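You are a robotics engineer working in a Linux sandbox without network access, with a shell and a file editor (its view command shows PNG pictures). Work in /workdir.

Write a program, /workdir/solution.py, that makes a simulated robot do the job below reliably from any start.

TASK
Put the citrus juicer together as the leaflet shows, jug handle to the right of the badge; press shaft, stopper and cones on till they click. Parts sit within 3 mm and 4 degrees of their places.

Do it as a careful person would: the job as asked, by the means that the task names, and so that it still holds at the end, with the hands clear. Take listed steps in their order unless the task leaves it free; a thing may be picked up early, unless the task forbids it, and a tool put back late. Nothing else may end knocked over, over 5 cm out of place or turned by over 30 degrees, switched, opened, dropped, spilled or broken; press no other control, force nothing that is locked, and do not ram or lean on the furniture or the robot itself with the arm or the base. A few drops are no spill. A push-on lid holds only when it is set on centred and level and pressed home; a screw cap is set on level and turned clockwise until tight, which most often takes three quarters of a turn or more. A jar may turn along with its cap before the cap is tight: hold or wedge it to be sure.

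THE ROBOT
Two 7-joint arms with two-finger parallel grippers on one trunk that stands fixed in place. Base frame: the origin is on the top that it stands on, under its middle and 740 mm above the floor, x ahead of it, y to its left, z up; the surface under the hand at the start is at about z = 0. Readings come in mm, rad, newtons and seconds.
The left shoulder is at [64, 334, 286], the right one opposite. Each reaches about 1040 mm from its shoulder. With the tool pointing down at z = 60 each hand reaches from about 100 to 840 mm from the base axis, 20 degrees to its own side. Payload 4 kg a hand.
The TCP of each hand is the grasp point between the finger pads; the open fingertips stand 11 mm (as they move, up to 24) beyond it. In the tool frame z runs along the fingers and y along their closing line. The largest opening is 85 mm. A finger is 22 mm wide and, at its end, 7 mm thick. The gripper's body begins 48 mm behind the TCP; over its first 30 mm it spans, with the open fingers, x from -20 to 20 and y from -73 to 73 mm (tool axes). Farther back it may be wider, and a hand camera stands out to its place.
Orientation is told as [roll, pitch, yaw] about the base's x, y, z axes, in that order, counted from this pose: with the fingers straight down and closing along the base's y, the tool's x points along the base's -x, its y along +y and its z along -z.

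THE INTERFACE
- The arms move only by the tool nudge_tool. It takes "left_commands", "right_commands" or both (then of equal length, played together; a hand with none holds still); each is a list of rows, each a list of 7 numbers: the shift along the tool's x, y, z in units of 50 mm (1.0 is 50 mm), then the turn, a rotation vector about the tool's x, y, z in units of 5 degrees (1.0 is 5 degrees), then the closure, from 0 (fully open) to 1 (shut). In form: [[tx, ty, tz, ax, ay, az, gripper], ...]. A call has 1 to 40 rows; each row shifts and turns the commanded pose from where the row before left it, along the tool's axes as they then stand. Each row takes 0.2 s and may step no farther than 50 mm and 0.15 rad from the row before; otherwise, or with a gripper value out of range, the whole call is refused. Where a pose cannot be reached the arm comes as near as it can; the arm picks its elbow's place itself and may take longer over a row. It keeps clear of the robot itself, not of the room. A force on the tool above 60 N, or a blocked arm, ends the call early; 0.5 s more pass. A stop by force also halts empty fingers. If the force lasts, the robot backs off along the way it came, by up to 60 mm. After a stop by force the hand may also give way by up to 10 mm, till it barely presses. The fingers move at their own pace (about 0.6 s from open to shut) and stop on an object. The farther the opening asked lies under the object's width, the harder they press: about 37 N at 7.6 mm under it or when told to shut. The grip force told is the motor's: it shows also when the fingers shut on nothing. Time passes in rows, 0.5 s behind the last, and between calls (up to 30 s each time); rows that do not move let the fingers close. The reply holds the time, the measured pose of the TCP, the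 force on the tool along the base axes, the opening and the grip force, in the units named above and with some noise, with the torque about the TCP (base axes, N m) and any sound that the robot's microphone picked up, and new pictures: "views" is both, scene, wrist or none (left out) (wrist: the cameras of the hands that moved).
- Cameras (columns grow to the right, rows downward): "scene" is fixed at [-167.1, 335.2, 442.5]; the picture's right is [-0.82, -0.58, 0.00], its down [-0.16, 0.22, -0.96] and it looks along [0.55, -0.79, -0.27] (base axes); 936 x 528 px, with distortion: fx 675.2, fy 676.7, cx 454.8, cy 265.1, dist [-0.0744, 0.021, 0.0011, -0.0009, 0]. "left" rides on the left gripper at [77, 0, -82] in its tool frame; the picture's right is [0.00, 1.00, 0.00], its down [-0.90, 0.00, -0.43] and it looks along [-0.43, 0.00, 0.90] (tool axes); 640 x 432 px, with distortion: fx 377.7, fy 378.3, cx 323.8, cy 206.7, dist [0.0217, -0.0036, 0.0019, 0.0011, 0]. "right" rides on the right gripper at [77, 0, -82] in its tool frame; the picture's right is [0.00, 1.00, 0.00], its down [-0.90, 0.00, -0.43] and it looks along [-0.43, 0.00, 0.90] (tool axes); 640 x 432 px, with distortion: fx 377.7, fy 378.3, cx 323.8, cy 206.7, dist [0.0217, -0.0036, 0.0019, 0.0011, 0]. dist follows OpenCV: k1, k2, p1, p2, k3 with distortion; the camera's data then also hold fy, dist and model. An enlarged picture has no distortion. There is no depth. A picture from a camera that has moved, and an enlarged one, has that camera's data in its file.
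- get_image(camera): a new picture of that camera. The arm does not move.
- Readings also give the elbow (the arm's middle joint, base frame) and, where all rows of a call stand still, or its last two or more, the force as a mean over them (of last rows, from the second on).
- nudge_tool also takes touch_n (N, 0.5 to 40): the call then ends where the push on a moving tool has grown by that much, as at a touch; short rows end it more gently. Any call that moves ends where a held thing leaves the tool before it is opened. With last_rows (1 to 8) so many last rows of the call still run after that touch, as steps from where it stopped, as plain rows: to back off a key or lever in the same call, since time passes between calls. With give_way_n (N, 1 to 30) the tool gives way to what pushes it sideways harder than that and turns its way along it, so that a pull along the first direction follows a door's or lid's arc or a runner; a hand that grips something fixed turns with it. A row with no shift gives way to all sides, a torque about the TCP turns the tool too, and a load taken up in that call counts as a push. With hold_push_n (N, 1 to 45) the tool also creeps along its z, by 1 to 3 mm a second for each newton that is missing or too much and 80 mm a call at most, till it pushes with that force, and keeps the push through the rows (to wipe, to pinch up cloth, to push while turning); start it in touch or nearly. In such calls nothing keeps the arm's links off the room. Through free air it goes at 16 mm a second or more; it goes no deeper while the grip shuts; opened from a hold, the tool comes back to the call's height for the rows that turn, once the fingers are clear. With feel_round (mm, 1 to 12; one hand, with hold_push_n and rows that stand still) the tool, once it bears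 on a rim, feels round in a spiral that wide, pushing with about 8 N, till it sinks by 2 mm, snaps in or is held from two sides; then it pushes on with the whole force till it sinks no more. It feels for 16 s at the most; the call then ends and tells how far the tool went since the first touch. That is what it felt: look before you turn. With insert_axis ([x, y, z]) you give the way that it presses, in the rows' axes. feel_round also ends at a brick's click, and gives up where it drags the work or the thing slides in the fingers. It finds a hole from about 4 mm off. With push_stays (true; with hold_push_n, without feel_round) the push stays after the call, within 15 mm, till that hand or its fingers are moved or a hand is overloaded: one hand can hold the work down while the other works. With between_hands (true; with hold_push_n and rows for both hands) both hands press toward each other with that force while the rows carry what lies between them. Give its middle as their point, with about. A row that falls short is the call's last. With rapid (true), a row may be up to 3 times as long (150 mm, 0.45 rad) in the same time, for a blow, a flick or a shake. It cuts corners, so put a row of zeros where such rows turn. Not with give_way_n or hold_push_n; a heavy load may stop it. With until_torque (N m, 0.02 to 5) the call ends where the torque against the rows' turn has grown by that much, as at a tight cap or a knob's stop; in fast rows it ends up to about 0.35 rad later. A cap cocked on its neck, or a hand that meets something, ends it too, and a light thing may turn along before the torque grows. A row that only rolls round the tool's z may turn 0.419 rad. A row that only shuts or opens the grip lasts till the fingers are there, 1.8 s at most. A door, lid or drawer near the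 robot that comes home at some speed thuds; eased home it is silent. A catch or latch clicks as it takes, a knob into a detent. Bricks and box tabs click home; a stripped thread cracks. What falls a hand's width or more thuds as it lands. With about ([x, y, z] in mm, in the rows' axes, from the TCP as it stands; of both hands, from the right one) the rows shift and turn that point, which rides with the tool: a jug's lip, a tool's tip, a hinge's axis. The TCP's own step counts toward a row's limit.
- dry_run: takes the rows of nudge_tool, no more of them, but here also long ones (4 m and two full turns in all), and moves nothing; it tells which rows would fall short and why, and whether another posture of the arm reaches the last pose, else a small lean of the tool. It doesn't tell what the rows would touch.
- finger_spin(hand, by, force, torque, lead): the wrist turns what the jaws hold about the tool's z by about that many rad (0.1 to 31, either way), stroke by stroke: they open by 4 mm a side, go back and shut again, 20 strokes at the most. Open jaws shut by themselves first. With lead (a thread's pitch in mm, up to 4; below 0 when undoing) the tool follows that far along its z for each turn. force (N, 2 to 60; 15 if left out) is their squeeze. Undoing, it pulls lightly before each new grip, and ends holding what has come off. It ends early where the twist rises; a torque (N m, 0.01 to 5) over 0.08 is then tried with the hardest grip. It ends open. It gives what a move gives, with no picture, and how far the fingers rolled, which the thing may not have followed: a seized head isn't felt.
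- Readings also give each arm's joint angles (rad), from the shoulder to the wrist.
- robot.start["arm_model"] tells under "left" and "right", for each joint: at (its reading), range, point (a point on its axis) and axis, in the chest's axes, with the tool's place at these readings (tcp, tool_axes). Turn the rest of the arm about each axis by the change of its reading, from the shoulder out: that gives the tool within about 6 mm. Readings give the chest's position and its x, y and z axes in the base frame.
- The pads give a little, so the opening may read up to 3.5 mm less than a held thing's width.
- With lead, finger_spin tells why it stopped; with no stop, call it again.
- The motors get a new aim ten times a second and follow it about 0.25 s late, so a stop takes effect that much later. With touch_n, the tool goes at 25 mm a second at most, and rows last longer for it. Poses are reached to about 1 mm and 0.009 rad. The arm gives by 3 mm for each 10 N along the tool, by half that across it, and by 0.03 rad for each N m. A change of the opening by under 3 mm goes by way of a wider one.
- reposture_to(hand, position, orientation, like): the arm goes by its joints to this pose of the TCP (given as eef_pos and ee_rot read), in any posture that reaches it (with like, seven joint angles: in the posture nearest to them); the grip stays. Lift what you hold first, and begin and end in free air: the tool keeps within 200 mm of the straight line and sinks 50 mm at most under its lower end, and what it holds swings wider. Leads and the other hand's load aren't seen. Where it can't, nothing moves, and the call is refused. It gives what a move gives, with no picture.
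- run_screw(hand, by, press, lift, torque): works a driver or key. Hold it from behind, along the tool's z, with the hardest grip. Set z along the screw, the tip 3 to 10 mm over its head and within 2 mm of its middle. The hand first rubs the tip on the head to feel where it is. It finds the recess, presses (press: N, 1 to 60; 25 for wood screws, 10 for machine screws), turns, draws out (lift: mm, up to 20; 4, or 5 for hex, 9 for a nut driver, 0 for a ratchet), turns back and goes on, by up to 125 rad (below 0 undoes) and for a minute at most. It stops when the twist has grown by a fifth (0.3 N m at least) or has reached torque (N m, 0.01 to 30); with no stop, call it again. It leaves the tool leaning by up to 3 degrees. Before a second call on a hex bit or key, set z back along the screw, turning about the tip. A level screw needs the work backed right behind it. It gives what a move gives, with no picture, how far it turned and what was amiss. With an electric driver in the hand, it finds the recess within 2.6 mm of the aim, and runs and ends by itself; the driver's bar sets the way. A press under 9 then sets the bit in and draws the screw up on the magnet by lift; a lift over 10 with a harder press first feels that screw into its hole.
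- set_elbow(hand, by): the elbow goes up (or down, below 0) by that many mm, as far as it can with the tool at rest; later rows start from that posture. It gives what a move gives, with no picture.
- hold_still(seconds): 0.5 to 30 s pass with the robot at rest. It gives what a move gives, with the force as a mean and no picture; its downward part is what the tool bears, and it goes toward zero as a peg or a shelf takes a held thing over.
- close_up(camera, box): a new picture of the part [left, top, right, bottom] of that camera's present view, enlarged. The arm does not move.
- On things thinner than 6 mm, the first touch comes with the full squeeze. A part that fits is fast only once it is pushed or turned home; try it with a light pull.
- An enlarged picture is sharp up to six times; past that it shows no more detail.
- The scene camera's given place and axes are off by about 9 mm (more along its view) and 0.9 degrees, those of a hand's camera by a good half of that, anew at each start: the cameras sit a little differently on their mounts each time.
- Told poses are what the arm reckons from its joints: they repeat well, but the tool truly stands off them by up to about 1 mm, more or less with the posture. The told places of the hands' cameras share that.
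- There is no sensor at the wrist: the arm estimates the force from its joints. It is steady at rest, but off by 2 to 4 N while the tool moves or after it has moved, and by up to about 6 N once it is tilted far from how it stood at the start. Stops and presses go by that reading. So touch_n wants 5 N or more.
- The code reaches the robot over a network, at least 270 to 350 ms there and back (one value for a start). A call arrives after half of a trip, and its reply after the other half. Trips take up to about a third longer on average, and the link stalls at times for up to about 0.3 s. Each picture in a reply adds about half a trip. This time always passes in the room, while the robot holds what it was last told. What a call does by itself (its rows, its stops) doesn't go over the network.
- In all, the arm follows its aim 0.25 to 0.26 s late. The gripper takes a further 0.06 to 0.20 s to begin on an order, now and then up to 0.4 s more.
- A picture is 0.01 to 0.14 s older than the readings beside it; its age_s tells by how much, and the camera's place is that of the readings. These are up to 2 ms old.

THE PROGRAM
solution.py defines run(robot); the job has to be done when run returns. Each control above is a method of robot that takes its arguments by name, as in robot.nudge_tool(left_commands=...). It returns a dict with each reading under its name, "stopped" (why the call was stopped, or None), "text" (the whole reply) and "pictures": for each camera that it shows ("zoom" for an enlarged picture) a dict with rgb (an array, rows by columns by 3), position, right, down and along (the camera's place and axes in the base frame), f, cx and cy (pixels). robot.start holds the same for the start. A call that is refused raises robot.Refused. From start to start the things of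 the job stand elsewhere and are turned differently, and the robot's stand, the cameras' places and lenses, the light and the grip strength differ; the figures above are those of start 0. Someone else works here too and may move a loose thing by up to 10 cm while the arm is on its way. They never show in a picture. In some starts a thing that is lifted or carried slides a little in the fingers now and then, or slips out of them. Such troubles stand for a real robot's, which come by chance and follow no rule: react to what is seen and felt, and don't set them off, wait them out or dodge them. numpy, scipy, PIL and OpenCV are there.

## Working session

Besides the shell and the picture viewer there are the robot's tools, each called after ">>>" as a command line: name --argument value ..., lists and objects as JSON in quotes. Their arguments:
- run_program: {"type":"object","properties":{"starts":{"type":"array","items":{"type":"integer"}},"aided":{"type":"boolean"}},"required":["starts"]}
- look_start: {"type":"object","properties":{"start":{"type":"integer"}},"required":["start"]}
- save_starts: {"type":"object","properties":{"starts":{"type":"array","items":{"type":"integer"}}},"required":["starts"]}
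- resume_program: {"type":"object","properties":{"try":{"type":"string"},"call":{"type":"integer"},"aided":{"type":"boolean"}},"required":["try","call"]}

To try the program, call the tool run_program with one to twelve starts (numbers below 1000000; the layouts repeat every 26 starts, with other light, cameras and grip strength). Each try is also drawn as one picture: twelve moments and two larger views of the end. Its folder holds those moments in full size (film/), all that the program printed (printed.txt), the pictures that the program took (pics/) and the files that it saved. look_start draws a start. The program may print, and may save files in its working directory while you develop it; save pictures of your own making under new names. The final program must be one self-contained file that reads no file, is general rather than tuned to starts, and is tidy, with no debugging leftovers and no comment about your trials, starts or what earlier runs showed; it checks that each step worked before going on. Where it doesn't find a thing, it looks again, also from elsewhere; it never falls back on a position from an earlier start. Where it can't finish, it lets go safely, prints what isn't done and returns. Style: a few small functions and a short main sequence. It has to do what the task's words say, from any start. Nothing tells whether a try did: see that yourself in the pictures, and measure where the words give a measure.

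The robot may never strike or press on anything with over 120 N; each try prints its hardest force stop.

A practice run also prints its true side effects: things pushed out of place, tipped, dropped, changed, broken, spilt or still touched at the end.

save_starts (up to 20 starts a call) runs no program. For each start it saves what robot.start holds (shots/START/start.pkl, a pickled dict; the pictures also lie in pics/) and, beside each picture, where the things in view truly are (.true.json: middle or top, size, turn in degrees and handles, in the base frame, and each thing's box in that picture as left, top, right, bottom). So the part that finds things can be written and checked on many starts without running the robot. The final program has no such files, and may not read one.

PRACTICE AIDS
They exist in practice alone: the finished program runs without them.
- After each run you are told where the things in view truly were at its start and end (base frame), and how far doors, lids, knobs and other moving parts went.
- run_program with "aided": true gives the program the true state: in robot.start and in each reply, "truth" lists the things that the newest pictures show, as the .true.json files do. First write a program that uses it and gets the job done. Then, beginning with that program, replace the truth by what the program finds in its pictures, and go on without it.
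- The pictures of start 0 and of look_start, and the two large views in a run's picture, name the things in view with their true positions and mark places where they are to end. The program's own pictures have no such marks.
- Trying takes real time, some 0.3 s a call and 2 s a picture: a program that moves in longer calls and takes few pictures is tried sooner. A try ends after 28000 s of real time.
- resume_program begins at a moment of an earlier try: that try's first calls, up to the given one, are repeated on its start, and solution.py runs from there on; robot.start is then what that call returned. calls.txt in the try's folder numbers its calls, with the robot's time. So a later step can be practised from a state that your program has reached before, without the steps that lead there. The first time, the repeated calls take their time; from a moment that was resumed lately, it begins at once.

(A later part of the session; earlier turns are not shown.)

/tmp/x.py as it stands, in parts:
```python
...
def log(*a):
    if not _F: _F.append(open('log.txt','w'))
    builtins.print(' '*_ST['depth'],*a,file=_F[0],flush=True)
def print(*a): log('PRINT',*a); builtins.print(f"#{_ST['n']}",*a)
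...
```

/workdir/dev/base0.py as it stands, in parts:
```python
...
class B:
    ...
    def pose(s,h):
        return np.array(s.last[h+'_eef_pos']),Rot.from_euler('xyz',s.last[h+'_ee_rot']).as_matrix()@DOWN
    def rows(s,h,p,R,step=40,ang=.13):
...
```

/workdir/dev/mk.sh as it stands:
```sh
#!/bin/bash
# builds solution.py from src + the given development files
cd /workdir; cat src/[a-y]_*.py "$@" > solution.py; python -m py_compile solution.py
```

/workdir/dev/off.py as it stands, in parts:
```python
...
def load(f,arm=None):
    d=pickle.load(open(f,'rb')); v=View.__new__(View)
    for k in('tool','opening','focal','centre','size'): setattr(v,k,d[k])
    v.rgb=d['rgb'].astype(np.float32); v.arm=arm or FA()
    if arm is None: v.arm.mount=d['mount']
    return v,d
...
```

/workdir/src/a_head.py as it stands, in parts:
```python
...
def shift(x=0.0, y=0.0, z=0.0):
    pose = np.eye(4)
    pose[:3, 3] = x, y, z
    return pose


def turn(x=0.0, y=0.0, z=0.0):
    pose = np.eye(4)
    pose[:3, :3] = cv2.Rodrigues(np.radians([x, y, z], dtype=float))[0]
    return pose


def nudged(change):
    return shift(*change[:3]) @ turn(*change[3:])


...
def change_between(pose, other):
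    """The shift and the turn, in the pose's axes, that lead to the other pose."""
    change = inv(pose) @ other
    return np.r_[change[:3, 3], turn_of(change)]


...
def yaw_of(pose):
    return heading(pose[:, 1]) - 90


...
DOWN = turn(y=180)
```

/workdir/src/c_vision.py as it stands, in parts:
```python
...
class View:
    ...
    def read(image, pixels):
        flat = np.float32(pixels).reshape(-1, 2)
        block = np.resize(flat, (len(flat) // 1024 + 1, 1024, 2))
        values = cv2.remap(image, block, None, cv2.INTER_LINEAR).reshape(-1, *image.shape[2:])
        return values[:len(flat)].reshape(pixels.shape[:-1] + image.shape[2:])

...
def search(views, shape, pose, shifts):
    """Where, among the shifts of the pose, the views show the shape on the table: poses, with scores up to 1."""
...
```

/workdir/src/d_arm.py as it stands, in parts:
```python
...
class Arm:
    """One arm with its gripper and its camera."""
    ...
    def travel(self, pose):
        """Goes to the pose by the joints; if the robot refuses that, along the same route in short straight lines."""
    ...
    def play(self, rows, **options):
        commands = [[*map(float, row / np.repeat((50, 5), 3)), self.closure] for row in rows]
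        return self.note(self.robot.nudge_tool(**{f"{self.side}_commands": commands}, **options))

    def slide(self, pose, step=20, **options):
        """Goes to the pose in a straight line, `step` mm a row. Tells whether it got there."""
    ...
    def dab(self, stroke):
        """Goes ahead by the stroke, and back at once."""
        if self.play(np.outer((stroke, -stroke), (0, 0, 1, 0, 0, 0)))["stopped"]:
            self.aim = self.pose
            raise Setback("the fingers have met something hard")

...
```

```bash
cd /workdir; cat > dev/c.sh <<'EOF'
#!/bin/bash
grep -v -e 'wooden leg' -e 'thumb nut' | sed "s/  */ /g; s/\[ /[/g; s/ \]/]/g; s/ t0.0\/0//g; s/ before .* after/ err/; s/ d \[.*\] agr/ agr/; s/stopped in row//; s/(right hand)//;s/(left hand)//; s/ ([0-9.]*s)//; s/{'touch_n': /T/; s/ t[0-9]* nud//" | cut -c1-${W:-150}
EOF
chmod +x dev/c.sh; echo == 123; sed -n '/add_part large/,/heard: snap, pop/p' runs/066_start123/log.txt | dev/c.sh | tail -32; grep -A1 "PRINT \['heard: snap, pop" runs/066_start123/log.txt | dev/c.sh | tail -1; for r in 066_start124 066_start125 066_start126 066_start135; do echo "== $r"; cat runs/$r/log.txt | dev/c.sh | grep -B9 -A1 "PRINT \['heard: pop" | grep -v PRINT ; done
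```

```text
== 123
 > check_hold right
 fit v341 large reamer cone [298.7 -356.3 205.2] agr 0.56 err [0.8 1.2 0.2] t1.1/0
 sight_load v341 true slide [-0.9 -0.6 -0.] tilt 0 yaw 0.0
 fit v342 juicer base [299. -355.4 0.] agr 0.82 err [1. 0.6 -0.] y-0.5
 #343 r [298.8, -356.4, 212.9] [-0.1 0. -97.7] F [-0.8, 0.9, -1.8] w 56.4 26.4 T7} 
 #344 r [298.9, -356.4, 213.1] [-0.1 0. -97.7] F [-1.3, 1.2, -2.0] w 56.4 26.9 
 #345 r [298.9, -356.3, 182.6] [-0.1 0. -97.7] F [-1.7, 2.7, -1.5] w 56.4 26.1 T7} 
 > check_hold right
 fit v346 large reamer cone [298.8 -356.4 157.] agr 0.61 err [1.3 -0.3 -5.] t0.9/0
 sight_load v346 true slide [0.3 -0.9 -0.4] tilt 0 yaw 0.0
 > release right
 #347 r [299.0, -356.3, 182.8] [-0.1 0. -97.7] F [-1.3, 3.9, -0.6] w 70.8 0.0 
 #348 r [298.9, -356.3, 248.4] [0. 0. -97.7] F [-0.8, -0.8, -4.6] w 70.8 0.0 
 #349 r [298.8, -356.3, 248.0] [-0.1 0. -97.7] F [0.2, 0.2, -3.7] w 85.2 0.2 
 #350 t758 rep r [295.0, -369.8, 310.4] [0.2 -0.2 -106.3] F [-1.4, 1.6, -4.0] w 85.2 0.0 
 fit v352 large reamer cone [299.3 -355.9 152.6] agr 0.91 err [0.3 0.2 0.6] t0.2/0
 inspect large reamer cone 7.75370127144015e-05
 > press_home
 > press large reamer cone
 #353 r [295.0, -369.7, 310.0] [0.1 -0.2 -106.2] F [-0.2, 1.9, -2.7] w 0.0 21.2 
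 #354 t763 rep r [299.2, -354.8, 240.2] [-0.2 0.1 -96.5] F [-0.4, 0.5, -2.0] w 0.0 21.6 
 fit v355 juicer base [299.3 -355.5 0.] agr 0.85 err [1.3 0.5 -0.] y-0.5
 #356 r [299.1, -355.0, 230.2] [-0.2 0.1 -96.6] F [0.3, 2.4, -1.6] w 0.0 21.9 
 #357 r [299.4, -355.0, 230.7] [-0.1 0.1 -96.6] F [0.2, 0.8, -0.9] w 0.0 22.0 
 #358 r [299.3, -355.2, 230.9] [-0.1 0.1 -96.6] F [-2.2, 1.9, -2.8] w 0.0 22.1 
 #359 r [299.2, -355.2, 230.5] [-0.1 0.1 -96.6] F [-1.9, 0.4, -3.0] w 0.0 21.5 
 #360 r [298.9, -355.1, 230.9] [-0.1 0.1 -96.6] F [-1.2, 2.3, -1.1] w 0.0 21.8 
 #361 r [298.8, -355.1, 230.6] [-0.1 0.1 -96.6] F [-0.8, 0.8, -2.5] w 0.0 22.1 
 #362 r [299.2, -354.9, 231.1] [-0.1 0.1 -96.6] F [-0.7, 0.5, -2.3] w 0.0 21.7 
 #363 r [299.3, -354.9, 231.1] [-0.1 0.1 -96.6] F [-1.5, 1.5, -3.9] w 0.0 22.0 
 #364 r [299.4, -354.9, 231.0] [-0.1 0.1 -96.6] F [-0.4, 0.1, -3.7] w 0.0 21.1 
 PRINT ['heard: snap, pop'] large reamer cone
 #365 r [298.8, -355.9, 230.5] [-0.1 0.1 -96.6] F [-0.6, 1.3, -4.3] w 0.0 21.6 ['heard: snap, pop']
== 066_start124
 #203 r [387.4, 228.4, 85.6] [0.1 0. 160.6] F [-1.6, -2.6, -1.0] w 3.6 25.6 
 > insert right
 #204 t429 rep r [387.0, 228.2, 210.4] [0. 0. 160.6] F [1.0, -0.8, -3.7] w 3.6 25.9 
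 #205 t432 rep r [256.2, 46.2, 229.3] [0. 0.2 -163.5] F [0.1, -0.1, -1.9] w 3.6 25.5 
 > check_hold right
 fit v206 pulp strainer [239.8 100.9 184.4] agr 0.83 err [0.8 -0.2 1.3] t0.2/0
 sight_load v206 true slide [-0.5 -0.8 0.9] tilt 0 yaw 0.0
 #207 r [256.3, 46.4, 216.1] [0.1 0.1 -163.6] F [1.1, -1.3, -1.3] w 3.6 26.0 T7} 
 #208 r [256.4, 46.5, 216.5] [0. 0.1 -163.6] F [1.1, -1.4, -2.1] w 3.6 26.0 
 #209 r [256.7, 46.6, 206.7] [0.1 0.1 -163.6] F [-2.5, -1.2, -2.1] w 3.6 25.8 T7} ['heard: pop']
== 066_start125
 > insert left
 #301 t696 rep l [343.4, -111.0, 210.3] [-0.1 -0.1 92.3] F [0.9, -0.3, -1.9] w 25.7 20.9 
 #302 t699 rep l [209.8, -245.1, 209.9] [-0.1 -0.2 118.2] F [2.9, 1.1, -1.6] w 25.7 20.5 
 > check_hold left
 fit v303 pulp wiper [209.5 -244.9 183.4] agr 0.79 err [-0.5 0.2 -0.6] y-0.1 t0.4/0
 sight_load v303 true slide [0.3 -0.4 -0.5] tilt 0 yaw 0.1
 #304 l [209.7, -245.0, 197.1] [-0.1 -0.2 118.6] F [2.1, -0.4, -0.7] w 25.7 20.7 T7} 
 #305 l [209.7, -245.0, 197.1] [-0.1 -0.2 118.6] F [2.6, -0.1, -1.3] w 25.7 20.6 
 #306 l [209.8, -245.3, 190.5] [-0.1 -0.2 118.6] F [2.2, 0.2, -0.3] w 25.7 20.9 T7} 
 #307 l [209.8, -245.0, 158.8] [-0.1 -0.2 118.6] F [1.2, 1.0, -0.9] w 25.7 20.6 T7} ['heard: pop']
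== 066_start126
 > insert right
 #250 t552 rep r [405.2, -74.4, 180.4] [0.1 0.1 89.9] F [-2.1, -1.2, -0.8] w 25.3 23.7 
 #251 t554 rep r [265.9, -167.4, 210.7] [0.3 0. 95.8] F [-0.1, -1.1, -0.6] w 25.3 23.8 
 > check_hold right
 fit v252 pulp wiper [265.9 -167.2 183.9] agr 0.89 err [-0.1 0.9 -0.1] y-0.8 t0.5/0
 sight_load v252 true slide [0.8 0. 0.] tilt 0 yaw 0.8
 #253 r [266.2, -167.1, 198.0] [0.3 0.1 95.8] F [-0.1, 0.6, 0.2] w 25.3 24.5 T7} 
 #254 r [266.3, -167.0, 198.1] [0.3 0. 95.8] F [-0.9, -0.1, 0.8] w 25.3 23.9 
 #255 r [265.9, -167.3, 191.4] [0.3 0.1 95.8] F [-1.5, -0.2, 1.2] w 25.3 24.0 T7} 
 #256 r [265.6, -167.8, 159.5] [0.1 0.1 96.1] F [-1.3, 0.6, 0.0] w 25.3 23.8 T7} ['heard: pop']
== 066_start135
 > insert right
 #320 t667 rep r [213.3, -395.5, 180.0] [0.1 -23.9 155.9] F [1.1, 0.6, -1.2] w 41.0 33.1 
 #321 t671 rep r [270.1, -691.8, 213.4] [0. -24.1 121.1] F [3.0, 2.5, -0.1] w 41.0 32.8 
 > check_hold right
 fit v322 small reamer cone [267.7 -687. 183.4] agr 0.75 err [-0.8 1. -0.9] t1.2/0
 sight_load v322 true slide [0.2 -0.3 -0.1] tilt 0 yaw 0.0
 fit v323 juicer base [268.6 -689.3 0.] agr 0.74 err [0.6 -0.3 -0.] y-0.1
 #324 r [269.7, -691.6, 200.3] [0. -24.2 120.6] F [1.1, 0.8, 1.4] w 41.0 32.8 T7} 
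 #325 r [269.7, -691.7, 200.5] [0. -24.1 120.6] F [0.9, 1.2, 1.5] w 41.0 33.2 
 #326 r [270.0, -691.8, 178.8] [0. -24.2 120.6] F [1.2, 0.5, 1.4] w 41.0 33.0 T7} ['heard: pop']
```

```bash
cd /workdir; ls dev; cat dev/snaps.py | head -30; ls runs/066_start123 | grep -v '^v'; sed -n '363,368p' runs/066_start123/calls.txt | cut -c1-300; python - <<'EOF'
import pickle
for n in (352,355):
    d=pickle.load(open(f'/workdir/runs/066_start123/v{n}.pkl','rb'))['T']
print(d['drive shaft'])
import glob
for f in sorted(glob.glob('/workdir/runs/066_start123/v*.pkl')):
    d=pickle.load(open(f,'rb'))['T']
    k=[(d[x]['centre'],d[x].get('foot_top_z')) for x in ('drive shaft','small reamer cone','large reamer cone') if x in d]
    if k!=globals().get('o'): print(f[-7:-4],k)
    o=k
EOF
grep -h "heard" runs/*/log.txt | grep -o "heard: [a-z, ]*" | sort | uniq -c
```

```text
base0.py
bias.py
c.sh
cone.py
dbg.py
drop.py
e1.py
e2.py
e3.py
e4.py
e5.py
e6.py
e7.py
ed.py
few.py
g.sh
insp.py
kin.py
kin0.py
lay.png
lg.sh
m1.npy
masks.py
meas.py
mk.sh
mont.py
off.py
pics.py
rz.py
show.py
snaps.py
t.py
t10.py
t11.py
t12.py
t13.py
t2.py
t3.py
t4.py
t5.py
t6.py
t7.py
t8.py
t9.py
tab.py
v.png
v1.png
import re,glob,sys,numpy as np
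for part in ('small','large'):
    out=[]
    for f in sorted(glob.glob('/workdir/runs/'+sys.argv[1]+'/log.txt')):
        L=open(f).read().split('\n'); cur=None; rows=[]
        for l in L:
            if '> press ' in l: cur=part in l; rows=[]
            elif l.strip().startswith('>'): cur=False
            m=re.search(r'#\d+ t\d+ nud . \[(.*?)\] \[.*?\] F \[(.*?)\]',l)
            if cur and m:
                rows.append((np.array(eval(m[1])),np.array(eval(m[2])),l))
                if len(rows)>2 and 'snap' in rows[-2][2]:
                    n=(len(rows)-2)//2; a,b,c=rows[-3:]
                    out.append(f"{f.split('/')[3][-2:]}:{n} z{rows[-4][0][2] if n>1 else 0:.1f}>{b[0][2]:.1f} l{np.linalg.norm((b[0]-a[0])[:2]):.1f} f{b[1][2]-rows[1][1][2]:.0f}"+('POP' if 'pop' in b[2]+c[2] else ''))
    print(part,' | '.join(out))
calls.txt
film
film.png
fits.pkl
holds.pkl
log.txt
pics
printed.txt
solution.py
363 774.3 s nudge_tool
364 775.5 s nudge_tool
365 776.7 s nudge_tool
366 778.1 s nudge_tool
367 780.2 s nudge_tool
368 782.3 s nudge_tool
{'name': 'drive shaft', 'centre': [298.0, -356.0, 114.0], 'size': [28.0, 28.0, 104.0], 'yaw': -128.0, 'tilt': 0, 'foot_top_z': [62.0, 166.0]}
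002 [([337.0, -475.0, 52.0], [0.0, 104.0]), ([502.0, 31.0, 20.0], [0.0, 40.0]), ([379.0, -728.0, 27.0], [0.0, 53.0])]
059 [([299.0, -356.0, 140.0], [88.0, 192.0]), ([502.0, 31.0, 20.0], [0.0, 40.0]), ([379.0, -728.0, 27.0], [0.0, 53.0])]
064 [([299.0, -356.0, 116.0], [64.0, 168.0]), ([502.0, 31.0, 20.0], [0.0, 40.0]), ([379.0, -728.0, 27.0], [0.0, 53.0])]
069 [([299.0, -356.0, 115.0], [63.0, 167.0]), ([502.0, 31.0, 20.0], [0.0, 40.0]), ([379.0, -728.0, 27.0], [0.0, 53.0])]
091 [([298.0, -356.0, 114.0], [62.0, 166.0]), ([502.0, 31.0, 20.0], [0.0, 40.0]), ([379.0, -728.0, 27.0], [0.0, 53.0])]
228 [([298.0, -356.0, 114.0], [62.0, 166.0]), ([491.0, 120.0, 20.0], [0.0, 40.0]), ([379.0, -728.0, 27.0], [0.0, 53.0])]
299 [([298.0, -356.0, 114.0], [62.0, 166.0]), ([299.0, -356.0, 204.0], [184.0, 224.0]), ([379.0, -728.0, 27.0], [0.0, 53.0])]
304 [([298.0, -356.0, 114.0], [62.0, 166.0]), ([298.0, -356.0, 170.0], [150.0, 190.0]), ([379.0, -728.0, 27.0], [0.0, 53.0])]
309 [([298.0, -356.0, 114.0], [62.0, 166.0]), ([299.0, -356.0, 168.0], [148.0, 188.0]), ([379.0, -728.0, 27.0], [0.0, 53.0])]
328 [([298.0, -356.0, 114.0], [62.0, 166.0]), ([298.0, -356.0, 167.0], [147.0, 187.0]), ([379.0, -728.0, 27.0], [0.0, 53.0])]
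341 [([298.0, -356.0, 114.0], [62.0, 166.0]), ([298.0, -356.0, 167.0], [147.0, 187.0]), ([298.0, -357.0, 231.0], [205.0, 258.0])]
342 [([298.0, -356.0, 114.0], [62.0, 166.0]), ([298.0, -356.0, 167.0], [147.0, 187.0]), ([299.0, -357.0, 231.0], [205.0, 258.0])]
346 [([298.0, -356.0, 114.0], [62.0, 166.0]), ([298.0, -356.0, 167.0], [147.0, 187.0]), ([298.0, -356.0, 188.0], [162.0, 215.0])]
351 [([298.0, -356.0, 114.0], [62.0, 166.0]), ([298.0, -356.0, 167.0], [147.0, 187.0]), ([299.0, -356.0, 178.0], [152.0, 205.0])]
371 [([298.0, -356.0, 114.0], [62.0, 166.0]), ([298.0, -356.0, 167.0], [147.0, 187.0]), ([298.0, -356.0, 177.0], [150.0, 203.0])]
445 [([298.0, -356.0, 114.0], [62.0, 166.0]), ([299.0, -356.0, 167.0], [147.0, 187.0]), ([299.0, -356.0, 177.0], [150.0, 203.0])]
480 [([299.0, -356.0, 114.0], [62.0, 166.0]), ([299.0, -356.0, 167.0], [147.0, 187.0]), ([299.0, -356.0, 177.0], [150.0, 203.0])]
     70 heard: pop
    214 heard: snap
      2 heard: snap, pop
      3 heard: snap, snap
     18 heard: thud
```

```bash
cd /workdir; grep "snap, snap" runs/*/log.txt | dev/c.sh; python - <<'EOF'
import pickle,glob
for r in '066_start124 066_start125 066_start126 066_start135 065_start115 065_start118'.split():
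    o=None; out=[]
    for f in sorted(glob.glob(f'/workdir/runs/{r}/v*.pkl')):
        d=pickle.load(open(f,'rb'))['T']
        k=d['drive shaft']['centre'][2] if 'drive shaft' in d else None
        if k!=o: out.append((f[-7:-4],k))
        o=k
    print(r,out[2:])
EOF
for r in 066_start124 066_start125 066_start126 066_start135 065_start115 065_start118; do grep -E "^ *#.*heard: (pop|snap)" runs/$r/log.txt | sed -E "s/ *(#[0-9]+).*heard: (.*)'\]/\1 \2/" | tr '\n' ';'; echo; done; sed -n '/#365 /,$p' runs/066_start123/log.txt | dev/c.sh | grep -E '#(39[0-9]|40[0-9]) ' | head -16
```

```text
runs/041_start3/log.txt: #15 l [211.5, 128.7, 211.2] [-0.1 0.1 83.8] F [-0.6, 0.6, 5.3] w 0.0 31.7 ['heard: snap, snap']
runs/047_start28/log.txt: #390 r [213.8, -203.8, 211.0] [-0.2 -0.1 -79.9] F [-0.8, 0.7, 1.3] w 0.0 20.9 ['heard: snap, snap']
runs/066_start135/log.txt: #348 r [268.6, -690.0, 215.3] [0. -0.1 100.] F [1.4, 0.0, -2.9] w 0.0 25.6 ['heard: snap, snap']
066_start124 [('064', 117.0), ('069', 115.0), ('089', 114.0)]
066_start125 [('063', 117.0), ('068', 115.0), ('091', 114.0)]
066_start126 [('062', 117.0), ('067', 115.0), ('089', 114.0)]
066_start135 [('066', 116.0), ('071', 115.0), ('089', 114.0)]
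065_start115 [('063', 116.0), ('068', 115.0), ('088', 114.0)]
065_start118 [('063', 117.0), ('068', 115.0), ('089', 114.0)]
#85 snap;#159 snap;#209 pop;#237 snap;#324 snap;#361 snap;
#86 snap;#181 snap;#307 pop;#338 snap;#384 snap;#420 snap;
#85 snap;#177 snap;#256 pop;#283 snap;#328 snap;#369 snap;
#85 snap;#159 snap;#326 pop;#348 snap, snap;#390 snap;
#84 snap;#190 snap;#241 pop;#270 snap;#344 snap;#385 snap;
#85 snap;#129 pop;#158 snap;#221 snap;#389 snap;#424 snap;
 #390 r [308.0, -279.4, 167.2] [-0.1 0.1 -96.6] F [-1.3, 1.5, -3.3] w 0.0 19.9 
 #391 r [308.0, -279.4, 167.2] [-0.1 0.1 -96.6] F [-0.4, 1.4, -3.2] w 0.0 19.7 
 #392 r [308.3, -279.3, 167.4] [-0.1 0.1 -96.6] F [-0.7, 0.6, -3.2] w 0.0 19.2 
 #393 r [308.0, -279.1, 166.9] [-0.1 0.1 -96.6] F [-0.3, 2.1, -3.7] w 0.0 19.4 
 #394 r [307.8, -279.0, 166.7] [-0.1 0.1 -96.6] F [-0.2, 0.5, -2.6] w 0.0 19.8 
 #395 r [307.8, -279.0, 167.0] [-0.1 0.1 -96.6] F [-0.6, 1.9, -3.6] w 0.0 19.5 
 #396 r [307.8, -279.2, 166.6] [-0.2 0.1 -96.6] F [-1.9, 0.1, -4.8] w 0.0 19.0 
 #397 r [307.7, -279.2, 166.7] [-0.2 0.1 -96.6] F [-2.0, 1.7, -3.0] w 0.0 19.5 
 #398 r [308.1, -279.3, 166.6] [-0.1 0.1 -96.6] F [-0.4, 1.6, -3.6] w 0.0 19.6 
 #399 r [307.5, -279.3, 166.7] [-0.1 0.1 -96.6] F [0.5, 0.6, -3.8] w 0.0 20.0 
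 #400 r [307.4, -279.2, 167.0] [-0.1 0.1 -96.6] F [-0.8, 0.8, -2.9] w 0.0 19.3 
 #401 r [307.9, -279.0, 167.2] [-0.1 0.1 -96.6] F [-0.7, 1.2, -2.9] w 0.0 19.7 
 #402 r [308.2, -278.9, 167.2] [-0.1 0.1 -96.6] F [-2.5, 1.9, -2.4] w 0.0 19.2 
 #403 r [307.5, -278.7, 176.8] [-0.1 0.1 -96.6] F [-2.9, 1.6, -4.3] w 0.0 19.9 
 #404 r [307.5, -278.7, 176.5] [-0.1 0.1 -96.6] F [-2.8, 1.3, -4.4] w 85.2 0.1 
 #405 r [308.0, -278.9, 177.0] [-0.1 0.1 -96.6] F [0.4, 1.9, -2.3] w 0.0 21.9 
```

```bash
cd /workdir; cat > dev/snaps.py <<'EOF'
import re,glob,sys,numpy as np
for part in ('small','large'):
    out=[]
    for f in sorted(glob.glob('/workdir/runs/'+sys.argv[1]+'/log.txt')):
        L=open(f).read().split('\n'); cur=None; rows=[]
        for l in L:
            if '> press ' in l: cur=part in l; rows=[]
            elif l.strip().startswith('>'): cur=False
            m=re.search(r'#\d+ t\d+ nud . \[(.*?)\] \[.*?\] F \[(.*?)\]',l)
            if cur and m:
                rows.append((np.array(eval(m[1])),np.array(eval(m[2])),l))
                if 'snap' in l:
                    a,b=rows[-2:]
                    out.append(f"{f.split('/')[3][-3:]}:{len(rows)-2} l{np.linalg.norm((b[0]-a[0])[:2]):.1f}"+('POP' if 'pop' in l else ''))
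    print(part,' | '.join(out))
EOF
python dev/snaps.py '06[56]_*'; cat dev/e7.py | head -40; cat dev/few.py
```

```text
small 110:11 l0.1 | 111:11 l0.1 | 112:11 l0.2 | 113:12 l0.2 | 114:13 l0.1 | 115:13 l1.1 | 116:15 l0.2 | 117:11 l0.9 | 118:13 l0.2 | 119:8 l0.1 | 120:9 l0.3 | 121:11 l0.1 | 122:9 l0.0 | 123:10 l0.1 | 124:11 l0.2 | 125:11 l0.2 | 126:10 l0.3 | 127:8 l0.1 | 128:11 l0.5 | 129:14 l0.1 | 130:12 l0.1 | 131:10 l0.2 | 134:11 l0.3 | 135:11 l0.9
large 110:8 l0.8 | 111:8 l0.7 | 112:5 l0.1 | 113:5 l0.2 | 114:6 l0.1 | 115:9 l0.3 | 116:8 l0.1 | 117:6 l0.2 | 118:4 l0.7 | 119:10 l0.1 | 120:9 l0.4 | 121:6 l0.8 | 122:8 l0.1 | 123:9 l1.2POP | 124:4 l0.1 | 125:5 l0.4 | 126:9 l0.2 | 127:4 l0.1 | 128:10 l0.7 | 129:9 l0.3 | 130:8 l0.9 | 131:7 l0.3 | 134:7 l0.4 | 135:5 l0.0
def _run(robot):
    arms=[Arm(robot,s) for s in('left','right')]; B=tr('juicer base')[0]
    a=min(arms,key=lambda a:norm(a.pose[:2,3]-B[:2])); P=builtins.print
    def rep(x):
        a.look(); P(x,a.force,a.snaps,a.pops,*[tr(k)[0::2] for k in('drive shaft','pulp strainer')])
    c=shift(*a.pose[:2,3],127)@turn(z=heading(a.pose[:,1])-90)
    p=c@shift(0,57.3,21.5+11)@DOWN@shift(z=11-fingertips(3))
    a.travel(shift(z=60)@p); a.grip(15); a.slide(p,step=3); a.grip(0); rep('grip')
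    for y in (2,3.2,4.5,6,-2,-3.2,-4.5,-6):
        a.slide(p@shift(0,0,-3),step=1); a.slide(p@shift(0,y,-3),step=1); a.slide(p@shift(0,y,2),step=1); rep(y)
        a.slide(p,step=1)
        if a.snaps: break
    a.grip(15); a.slide(shift(z=60)@p,step=5); rep('end')
_add=add_part
def add_part(bench,part):
    if part in ONLY: _add(bench,part)
```

```bash
cd /workdir; cat > /tmp/s.py <<'EOF'
import re,glob,sys,numpy as np
np.set_printoptions(precision=1,suppress=True)
for part in ('small','large'):
    J={k:[] for k in range(8)}
    for f in sorted(glob.glob('/workdir/runs/06[56]_*/log.txt')):
        L=open(f).read().split('\n'); cur=None; rows=[]
        for l in L:
            if '> press ' in l: cur=part in l; rows=[]
            elif l.strip().startswith('>'): cur=False
            m=re.search(r'fit v\d+ '+part+r' reamer cone \[(.*?)\].*after.* t(\S+)/(\d+)',l)
            if m: cone=np.array(m[1].split(),float); tilt=m[2],m[3]
            m=re.search(r'#\d+ t\d+ nud (.) \[(.*?)\] \[(.*?)\] F \[(.*?)\]',l)
            if cur and m:
                rows.append(np.array(eval(m[2])))
                if 'snap' in l:
                    for k in range(min(8,len(rows)-3)): J[k].append(np.linalg.norm((rows[-1-k]-rows[-2-k])[:2]))
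                    sh=np.array([60,330 if m[1]=='l' else -330]); r=rows[-1][:2]-sh; d=np.linalg.norm(r); r/=d; R=np.array([r,[-r[1],r[0]]])
                    j=(rows[-1]-rows[-2])[:2]
                    if np.linalg.norm(j)>.6: print(part,f.split('/')[3][-3:],round(d),'jump r,t',R@j,'hand-cone',R@(rows[-2]-cone)[:2],cone[2],tilt)
    print(part,[f'{np.mean(np.array(v)>.6):.2f}' for v in J.values() if v])
EOF
python /tmp/s.py
```

```text
small 115 300 jump r,t [ 0.4 -1.1] hand-cone [ 0.2 -0.4] 148.6 ('0.4', '0')
small 117 353 jump r,t [-0.2  0.9] hand-cone [-0. -1.] 149.2 ('0.3', '0')
small 135 416 jump r,t [0.9 0. ] hand-cone [ 0.7 -0. ] 148.6 ('0.2', '0')
small ['0.12', '0.08', '0.08', '0.00', '0.00', '0.08', '0.04', '0.00']
large 110 259 jump r,t [-0.3 -0.7] hand-cone [0.2 0.1] 152.8 ('0.3', '0')
large 111 193 jump r,t [-0.4  0.5] hand-cone [0.3 0.8] 152.6 ('0.4', '0')
large 118 283 jump r,t [-0.7  0.1] hand-cone [1.7 0.9] 153.8 ('0.2', '0')
large 121 401 jump r,t [0.1 0.8] hand-cone [-0.   0.5] 153.7 ('0.3', '0')
large 123 240 jump r,t [-0.5 -1.1] hand-cone [-0.  1.] 152.6 ('0.2', '0')
large 128 470 jump r,t [-0.7  0.3] hand-cone [-0.1  1.4] 152.8 ('0.2', '0')
large 130 418 jump r,t [-0.9 -0.2] hand-cone [ 1.2 -0.6] 153.3 ('0.1', '0')
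large ['0.29', '0.04', '0.04', '0.05', '0.06', '0.07', '0.00', '0.29']
```

```bash
cd /workdir; cat > /tmp/x.py <<'EOF'
def run(robot):
    robot.start.setdefault('pictures',{})
    a=Arm(robot,'right'); a.closure=1.0; a.snaps=a.pops=0
    for s in np.arange(3,9,.2):
        a.dab(s)
        if a.snaps: break
    print(round(s,1),a.pose[:3,3],a.snaps,a.pops)
EOF
dev/mk.sh /tmp/x.py
```

```text
(no output)
```

>>> resume_program --try "066_start123" --call 356 --aided true

```text
start 123: the program ran to its end; ended at 776 s after 8 calls; force stops 0; side effects: none; picture: runs/067_start123/film.png
truly, at the start (base frame, mm): juicer base middle [298.0, -356.0, 35.0], turned -96.0 degrees; juice jug middle [204.0, -666.0, 35.0], turned 53.0 degrees; fine juice sieve middle [184.0, -97.0, 14.0], turned 143.0 degrees; pulp strainer middle [409.0, -140.0, 17.0], turned -170.0 degrees; pulp wiper middle [227.0, -234.0, 8.0], turned -6.0 degrees; dust cover middle [460.0, -565.0, 37.0], turned -90.0 degrees; drive shaft middle [337.0, -475.0, 52.0], turned -168.0 degrees; spout stopper middle [486.0, -427.0, 11.0], turned -134.0 degrees; small reamer cone middle [502.0, 31.0, 20.0], turned 47.0 degrees; large reamer cone middle [379.0, -728.0, 27.0], turned 11.0 degrees; juicer leaflet middle [637.0, -330.0, 133.0], turned -89.0 degrees; press spindle middle [325.0, 135.0, 31.0], turned -90.0 degrees; spindle holder middle [325.0, 135.0, 15.0], turned -90.0 degrees
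truly, at the end (base frame, mm): juicer base middle [298.0, -356.0, 35.0], turned -96.0 degrees; juice jug middle [299.0, -362.0, 97.0], turned -96.0 degrees; fine juice sieve middle [300.0, -356.0, 133.0], turned -44.0 degrees; pulp strainer middle [299.0, -356.0, 144.0], turned 138.0 degrees; pulp wiper middle [299.0, -356.0, 138.0], turned 84.0 degrees; dust cover middle [460.0, -565.0, 37.0], turned -90.0 degrees; drive shaft middle [298.0, -356.0, 114.0], turned -128.0 degrees; spout stopper middle [308.0, -279.0, 127.0], turned -157.0 degrees; small reamer cone middle [298.0, -356.0, 167.0], turned 0.0 degrees; large reamer cone middle [298.0, -356.0, 177.0], turned 97.0 degrees; juicer leaflet middle [637.0, -330.0, 133.0], turned -89.0 degrees
4.4 [ 299.  -355.6  230.6] 1 0
```

```bash
cd /workdir; grep -m1 -B3 "heard: snap" runs/066_start123/log.txt | dev/c.sh; grep -A3 -m1 '> press drive' runs/066_start123/log.txt | dev/c.sh; cat > /tmp/x.py <<'EOF'
import pickle
def run(robot):
    a=Arm(robot,'right'); a.closure=1.0; out={}
    c0=None
    # find the commanded pose by re-issuing it
    home=a.pose.copy(); home[:3,:3]=(turn(z=yaw_of(a.pose))@DOWN)[:3,:3]; home[2,3]-=.6
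    for mode,stroke in [('air',2),('plain',7),('null',7),('plain',9),('null',9)]:
        a.travel(shift(z=10)@home); a.slide(home,step=3); a.snaps=a.pops=0; rec=[]; aim=a.aim.copy()
        for i in range(100):
            d=np.zeros(6)
            if mode=='null':
                d[:2]=change_between(aim,a.pose)[:2].round(1); aim=aim@nudged(d)
                if norm((aim-home)[:2,3])>2: a.travel(shift(z=10)@home); a.slide(home,step=3); aim=a.aim.copy(); continue
            z=np.array([0,0,stroke,0,0,0.])
            r=a.play([z+d,-z]); rec.append([*(a.pose-home)[:3,3],*(aim-home)[:2,3],*r['right_ft_force'],a.pops,a.snaps,*r['right_joint angles']])
        rec=np.array(rec); out[mode,stroke]=rec; j=norm(np.diff(rec[:,:2],axis=0),axis=1)
        print(mode,stroke,len(rec),a.snaps,a.pops,(j>.6).sum(),j.max().round(1))
    pickle.dump(out,open('rec.pkl','wb'))
EOF
dev/mk.sh /tmp/x.py
```

```text
 #84 r [298.7, -355.8, 195.3] [0. 0.2 83.6] F [0.3, 0.3, -2.5] w 0.0 21.8 
 #85 r [298.5, -355.7, 194.6] [0. 0.2 83.6] F [-0.3, -0.7, -1.9] w 0.0 21.8 
 #86 r [298.4, -355.7, 195.0] [0. 0.2 83.6] F [0.9, 0.9, -2.9] w 0.0 22.1 
 #87 r [298.6, -355.7, 195.0] [0. 0.2 83.6] F [0.7, 0.7, -2.0] w 0.0 22.3 ['heard: snap']
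 > press drive shaft
 #71 r [298.4, -341.0, 273.6] [0. -0.2 94.] F [0.3, 1.6, -3.0] w 0.0 22.3 
 #72 t176 rep r [298.3, -355.7, 205.0] [0.2 0.1 83.5] F [-0.6, 0.6, 0.9] w 0.0 21.8 
 fit v73 juicer base [299.1 -355.9 0.] agr 0.84 err [1.1 0.1 0.] y-0.5
```

>>> resume_program --try "066_start123" --call 87 --aided true

```text
start 123: the program ran to its end; ended at 808 s after 518 calls; force stops 0; side effects: none; picture: runs/068_start123/film.png
truly, at the start (base frame, mm): juicer base middle [298.0, -356.0, 35.0], turned -96.0 degrees; juice jug middle [204.0, -666.0, 35.0], turned 53.0 degrees; fine juice sieve middle [184.0, -97.0, 14.0], turned 143.0 degrees; pulp strainer middle [409.0, -140.0, 17.0], turned -170.0 degrees; pulp wiper middle [227.0, -234.0, 8.0], turned -6.0 degrees; dust cover middle [460.0, -565.0, 37.0], turned -90.0 degrees; drive shaft middle [337.0, -475.0, 52.0], turned -168.0 degrees; spout stopper middle [486.0, -427.0, 11.0], turned -134.0 degrees; small reamer cone middle [502.0, 31.0, 20.0], turned 47.0 degrees; large reamer cone middle [379.0, -728.0, 27.0], turned 11.0 degrees; juicer leaflet middle [637.0, -330.0, 133.0], turned -89.0 degrees; press spindle middle [325.0, 135.0, 31.0], turned -90.0 degrees; spindle holder middle [325.0, 135.0, 15.0], turned -90.0 degrees
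truly, at the end (base frame, mm): juicer base middle [298.0, -356.0, 35.0], turned -96.0 degrees; juice jug middle [204.0, -666.0, 35.0], turned 53.0 degrees; fine juice sieve middle [184.0, -97.0, 14.0], turned 143.0 degrees; pulp strainer middle [409.0, -140.0, 17.0], turned -170.0 degrees; pulp wiper middle [227.0, -234.0, 8.0], turned -6.0 degrees; dust cover middle [460.0, -565.0, 37.0], turned -90.0 degrees; drive shaft middle [298.0, -356.0, 114.0], turned -128.0 degrees; spout stopper middle [486.0, -427.0, 11.0], turned -134.0 degrees; small reamer cone middle [502.0, 31.0, 20.0], turned 47.0 degrees; large reamer cone middle [379.0, -728.0, 27.0], turned 11.0 degrees; juicer leaflet middle [637.0, -330.0, 133.0], turned -89.0 degrees
air 2 100 0 0 3 0.8
plain 7 100 4 4 26 1.3
null 7 94 0 0 6 2.4
plain 9 100 2 2 7 0.9
null 9 98 1 1 2 2.2
```

```bash
cd /workdir; cat > dev/plot.py <<'EOF'
import pickle,sys,numpy as np,cv2
out=pickle.load(open(f'/workdir/runs/{sys.argv[1]}/rec.pkl','rb')); ims=[]
for k,r in out.items():
    im=np.full((150,1300,3),255,np.uint8); X=lambda i:int(10+i*1280/len(r)); Y=lambda v:int(75-v*35)
    for v in(-1,0,1): cv2.line(im,(0,Y(v)),(1300,Y(v)),(200,200,200),1)
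    for c,col,s,w in((0,(0,0,255),1,2),(1,(255,0,0),1,2),(5,(160,160,255),.33,1),(6,(255,180,120),.33,1)):
        cv2.polylines(im,[np.int32([(X(i),Y(v*s)) for i,v in enumerate(r[:,c])])],False,col,w)
    for i in np.flatnonzero(np.diff(np.r_[0,r[:,8]])): cv2.line(im,(X(i),0),(X(i),150),(0,160,0),2)
    cv2.putText(im,str(k),(5,15),0,.5,(0,0,0),1); im[-1]=0; ims.append(im)
cv2.imwrite('/workdir/dev/v.png',np.vstack(ims))
EOF
python dev/plot.py 068_start123
```

```text
(no output)
```

View /workdir/dev/v.png

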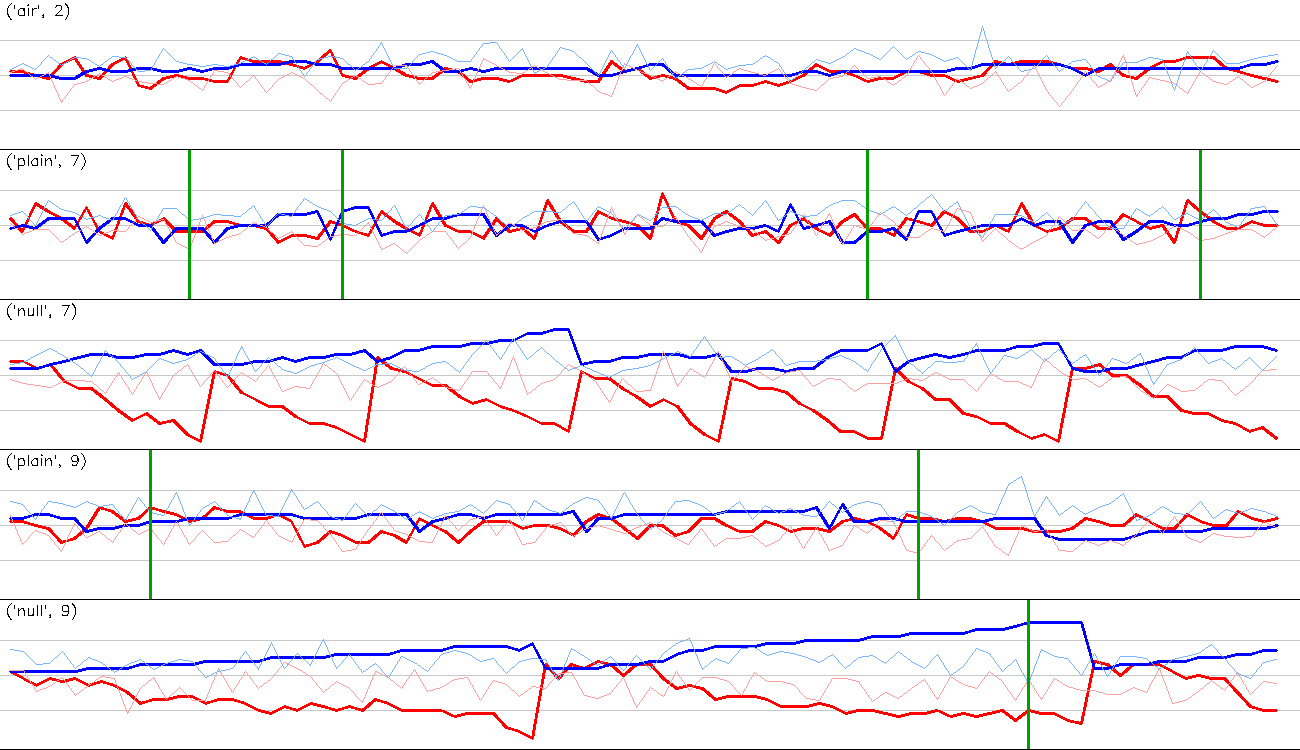

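```bash
cd /workdir; grep -m1 -B1 "heard: snap" runs/066_start128/log.txt | dev/c.sh;  cat > /tmp/x.py <<'EOF'
import pickle
def run(robot):
    a=min((Arm(robot,s) for s in('left','right')),key=lambda a:a.opening); a.closure=1.0; out={}
    home=a.pose.copy(); home[:3,:3]=(turn(z=yaw_of(a.pose))@DOWN)[:3,:3]; home[2,3]-=.6
    modes={'plain':(0,0,0,0,0,0),'null':(1,1,0,0,0,0),'all':(1,1,0,1,1,1),'fast':(0,0,0,0,0,0)}; P={m:[0,0] for m in modes}
    for k in range(35):
      for mode,w in modes.items():
        up=10*(mode=='fast'); stroke=7+up*1.1
        a.travel(shift(8,8,40)@home); a.travel(shift(z=10+up)@home); a.slide(shift(z=up)@home,step=3)
        for i in range(10):
            a.snaps=a.pops=0
            d=change_between(a.aim,a.pose)*w; d=np.r_[d[:3].round(1),d[3:].round(2)]; a.aim=a.aim@nudged(d)
            z=np.array([0,0,stroke,0,0,0.])
            r=a.play([z+d,-z]); P[mode][0]+=a.pops; P[mode][1]+=a.snaps
            out.setdefault(mode,[]).append([*(a.pose-home)[:3,3],*(a.aim-home)[:2,3],*r[a.side+'_ft_force'],*P[mode],*r[a.side+'_joint angles']])
    print(P)
    pickle.dump({m:np.array(v) for m,v in out.items()},open('rec.pkl','wb'))
EOF
dev/mk.sh /tmp/x.py
```

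```text
 #83 l [322.5, 61.3, 194.8] [-0.1 0. 91.8] F [0.6, -0.7, -1.1] w 0.0 27.1 
 #84 l [322.5, 60.6, 194.8] [-0.1 0. 91.8] F [0.7, 1.7, -0.4] w 0.0 27.0 ['heard: snap']
```

>>> resume_program --try "066_start128" --call 84 --aided true

```text
start 128: the program ran to its end; ended at 2489 s after 1820 calls; force stops 0; side effects: none; picture: runs/069_start128/film.png
truly, at the start (base frame, mm): juicer base middle [322.0, 61.0, 35.0], turned -89.0 degrees; juice jug middle [288.0, -133.0, 35.0], turned 85.0 degrees; fine juice sieve middle [271.0, 365.0, 14.0], turned -58.0 degrees; pulp strainer middle [440.0, 310.0, 17.0], turned -90.0 degrees; pulp wiper middle [424.0, 1.0, 8.0], turned 90.0 degrees; dust cover middle [443.0, -150.0, 37.0], turned -82.0 degrees; drive shaft middle [434.0, 171.0, 52.0], turned 70.0 degrees; spout stopper middle [316.0, 200.0, 11.0], turned 69.0 degrees; small reamer cone middle [551.0, 385.0, 20.0], turned -163.0 degrees; large reamer cone middle [496.0, -316.0, 27.0], turned -68.0 degrees; press spindle middle [325.0, 585.0, 31.0], turned -90.0 degrees; spindle holder middle [325.0, 585.0, 15.0], turned -90.0 degrees; juicer leaflet middle [629.0, 90.0, 133.0], turned -90.0 degrees; three-armed plate middle [427.0, 735.0, 9.0], turned -90.0 degrees
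truly, at the end (base frame, mm): juicer base middle [322.0, 61.0, 35.0], turned -89.0 degrees; juice jug middle [288.0, -133.0, 35.0], turned 85.0 degrees; fine juice sieve middle [271.0, 365.0, 14.0], turned -58.0 degrees; pulp strainer middle [440.0, 310.0, 17.0], turned -90.0 degrees; pulp wiper middle [424.0, 1.0, 8.0], turned 90.0 degrees; dust cover middle [443.0, -150.0, 37.0], turned -82.0 degrees; drive shaft middle [322.0, 61.0, 114.0], turned 73.0 degrees; spout stopper middle [316.0, 200.0, 11.0], turned 69.0 degrees; small reamer cone middle [551.0, 385.0, 20.0], turned -163.0 degrees; large reamer cone middle [496.0, -316.0, 27.0], turned -68.0 degrees; juicer leaflet middle [629.0, 90.0, 133.0], turned -90.0 degrees
{'plain': [0, 0], 'null': [2, 1], 'all': [5, 4], 'fast': [2, 4]}
```

```bash
cd /workdir; python - <<'EOF'
import pickle,numpy as np
np.set_printoptions(precision=1,suppress=True,linewidth=200)
for run in ('068_start123','069_start128'):
  out=pickle.load(open(f'/workdir/runs/{run}/rec.pkl','rb'))
  for k,r in out.items():
    j=np.linalg.norm(np.diff(r[:,:2],axis=0),axis=1); print(k,'jump rms',np.sqrt(np.mean(np.minimum(j,1)**2)).round(2),'F mean',r[:,5:8].mean(0),'sd',r[:,5:8].std(0))
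    for i in np.flatnonzero(np.diff(np.r_[0,r[:,8]])): print('  ',i,r[i-1,:3],r[i,:3],'F',r[i-1,5:8],r[i,5:8])
EOF
```

```text
('air', 2) jump rms 0.23 F mean [-0.3  1.2 -2.3] sd [0.8 0.8 1. ]
('plain', 7) jump rms 0.5 F mean [-0.6  0.9 -3.1] sd [0.9 0.7 0.9]
   14 [-0.2 -0.1 -0.3] [-0.2 -0.1 -0.3] F [-1.5  1.4 -3.9] [-2.1  0.4 -3.3]
   26 [ 0.1 -0.4 -0.4] [0.  0.4 0.1] F [-1.   1.2 -3.8] [-0.8  0.1 -3.2]
   67 [ 0.3 -0.5 -0.2] [-0.1 -0.2 -0.1] F [ 0.   2.1 -4.9] [-0.4  1.3 -2.4]
   93 [0.7 0.  0.3] [ 0.4  0.1 -0.4] F [-0.6  1.  -4.2] [-1.3  0.4 -4.1]
('null', 7) jump rms 0.35 F mean [-0.4  1.2 -3.4] sd [0.9 0.8 0.9]
('plain', 9) jump rms 0.28 F mean [-0.8  1.4 -3.4] sd [0.9 0.8 0.9]
   11 [ 0.2  0.  -0.4] [ 0.5  0.1 -0.3] F [-0.8  2.4 -1.9] [-0.3  1.1 -2.8]
   71 [0.3 0.1 0.1] [ 0.2  0.1 -0.1] F [-2.2  1.2 -3.4] [-2.5  1.2 -2.3]
('null', 9) jump rms 0.23 F mean [-1.   1.2 -3.4] sd [0.9 0.8 0.8]
   78 [-1.3  1.4 -0.3] [-1.   1.5 -0.4] F [-2.2  1.3 -3.4] [-0.4 -0.7 -2.9]
plain jump rms 0.45 F mean [ 1.3 -1.5 -1.5] sd [0.9 1.1 1.1]
null jump rms 0.35 F mean [ 1.2 -1.5 -1.5] sd [0.8 1.  1.1]
   29 [-0.8  0.5  0.2] [-0.8  0.4 -0. ] F [ 1.3 -0.4 -1.7] [ 1.9 -1.4 -1.6]
   45 [-0.5  0.7 -0. ] [-0.5  0.6 -0.1] F [ 2.3 -2.1  0.9] [ 1.6 -1.1  1.1]
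all jump rms 0.35 F mean [ 1.2 -1.5 -1.4] sd [0.8 1.  1. ]
   171 [-0.6  0.4  0.2] [-0.4  0.4  0.1] F [ 1.6 -2.  -2.4] [ 0.6 -1.1 -3.3]
   196 [-0.3  1.1  0.2] [-0.7  1.4  0.1] F [ 1.3 -1.4 -1.8] [ 1.2 -2.4 -0.8]
   269 [-0.5  0.8  0.2] [-0.6  0.9  0.1] F [ 0.3 -3.4 -1.1] [ 2.6 -0.5 -2. ]
   294 [-0.8  0.3 -0. ] [-0.8  0.3 -0.2] F [ 1.1 -1.7 -1.3] [ 1.7 -1.7 -2. ]
   309 [-0.8  0.4  0.3] [-0.7  0.3  0.1] F [ 2.7 -2.3 -1.6] [ 0.4 -0.6 -1.1]
fast jump rms 0.52 F mean [ 1.2 -1.5 -1.7] sd [0.9 1.  1. ]
   11 [ 0.1  0.1 10.2] [-0.1  0.3 10.5] F [ 2.1 -2.1 -1.7] [0.4 0.2 0.5]
   327 [-0.1  0.1  9.9] [-0.2  0.2 10.2] F [ 1.2 -1.9 -2.4] [ 0.3 -0.3 -1.8]
```

```bash
cd /workdir; dev/mk.sh; wc -l solution.py; python -m pyflakes solution.py 2>&1 | head; python -c "import ast,sys; ast.parse(open('solution.py').read()); print('ok')"; cat dev/mk.sh
```

```text
1429 solution.py
python3.13: No module named pyflakes
ok
#!/bin/bash
# builds solution.py from src + the given development files
cd /workdir; cat src/[a-y]_*.py "$@" > solution.py; python -m py_compile solution.py
```

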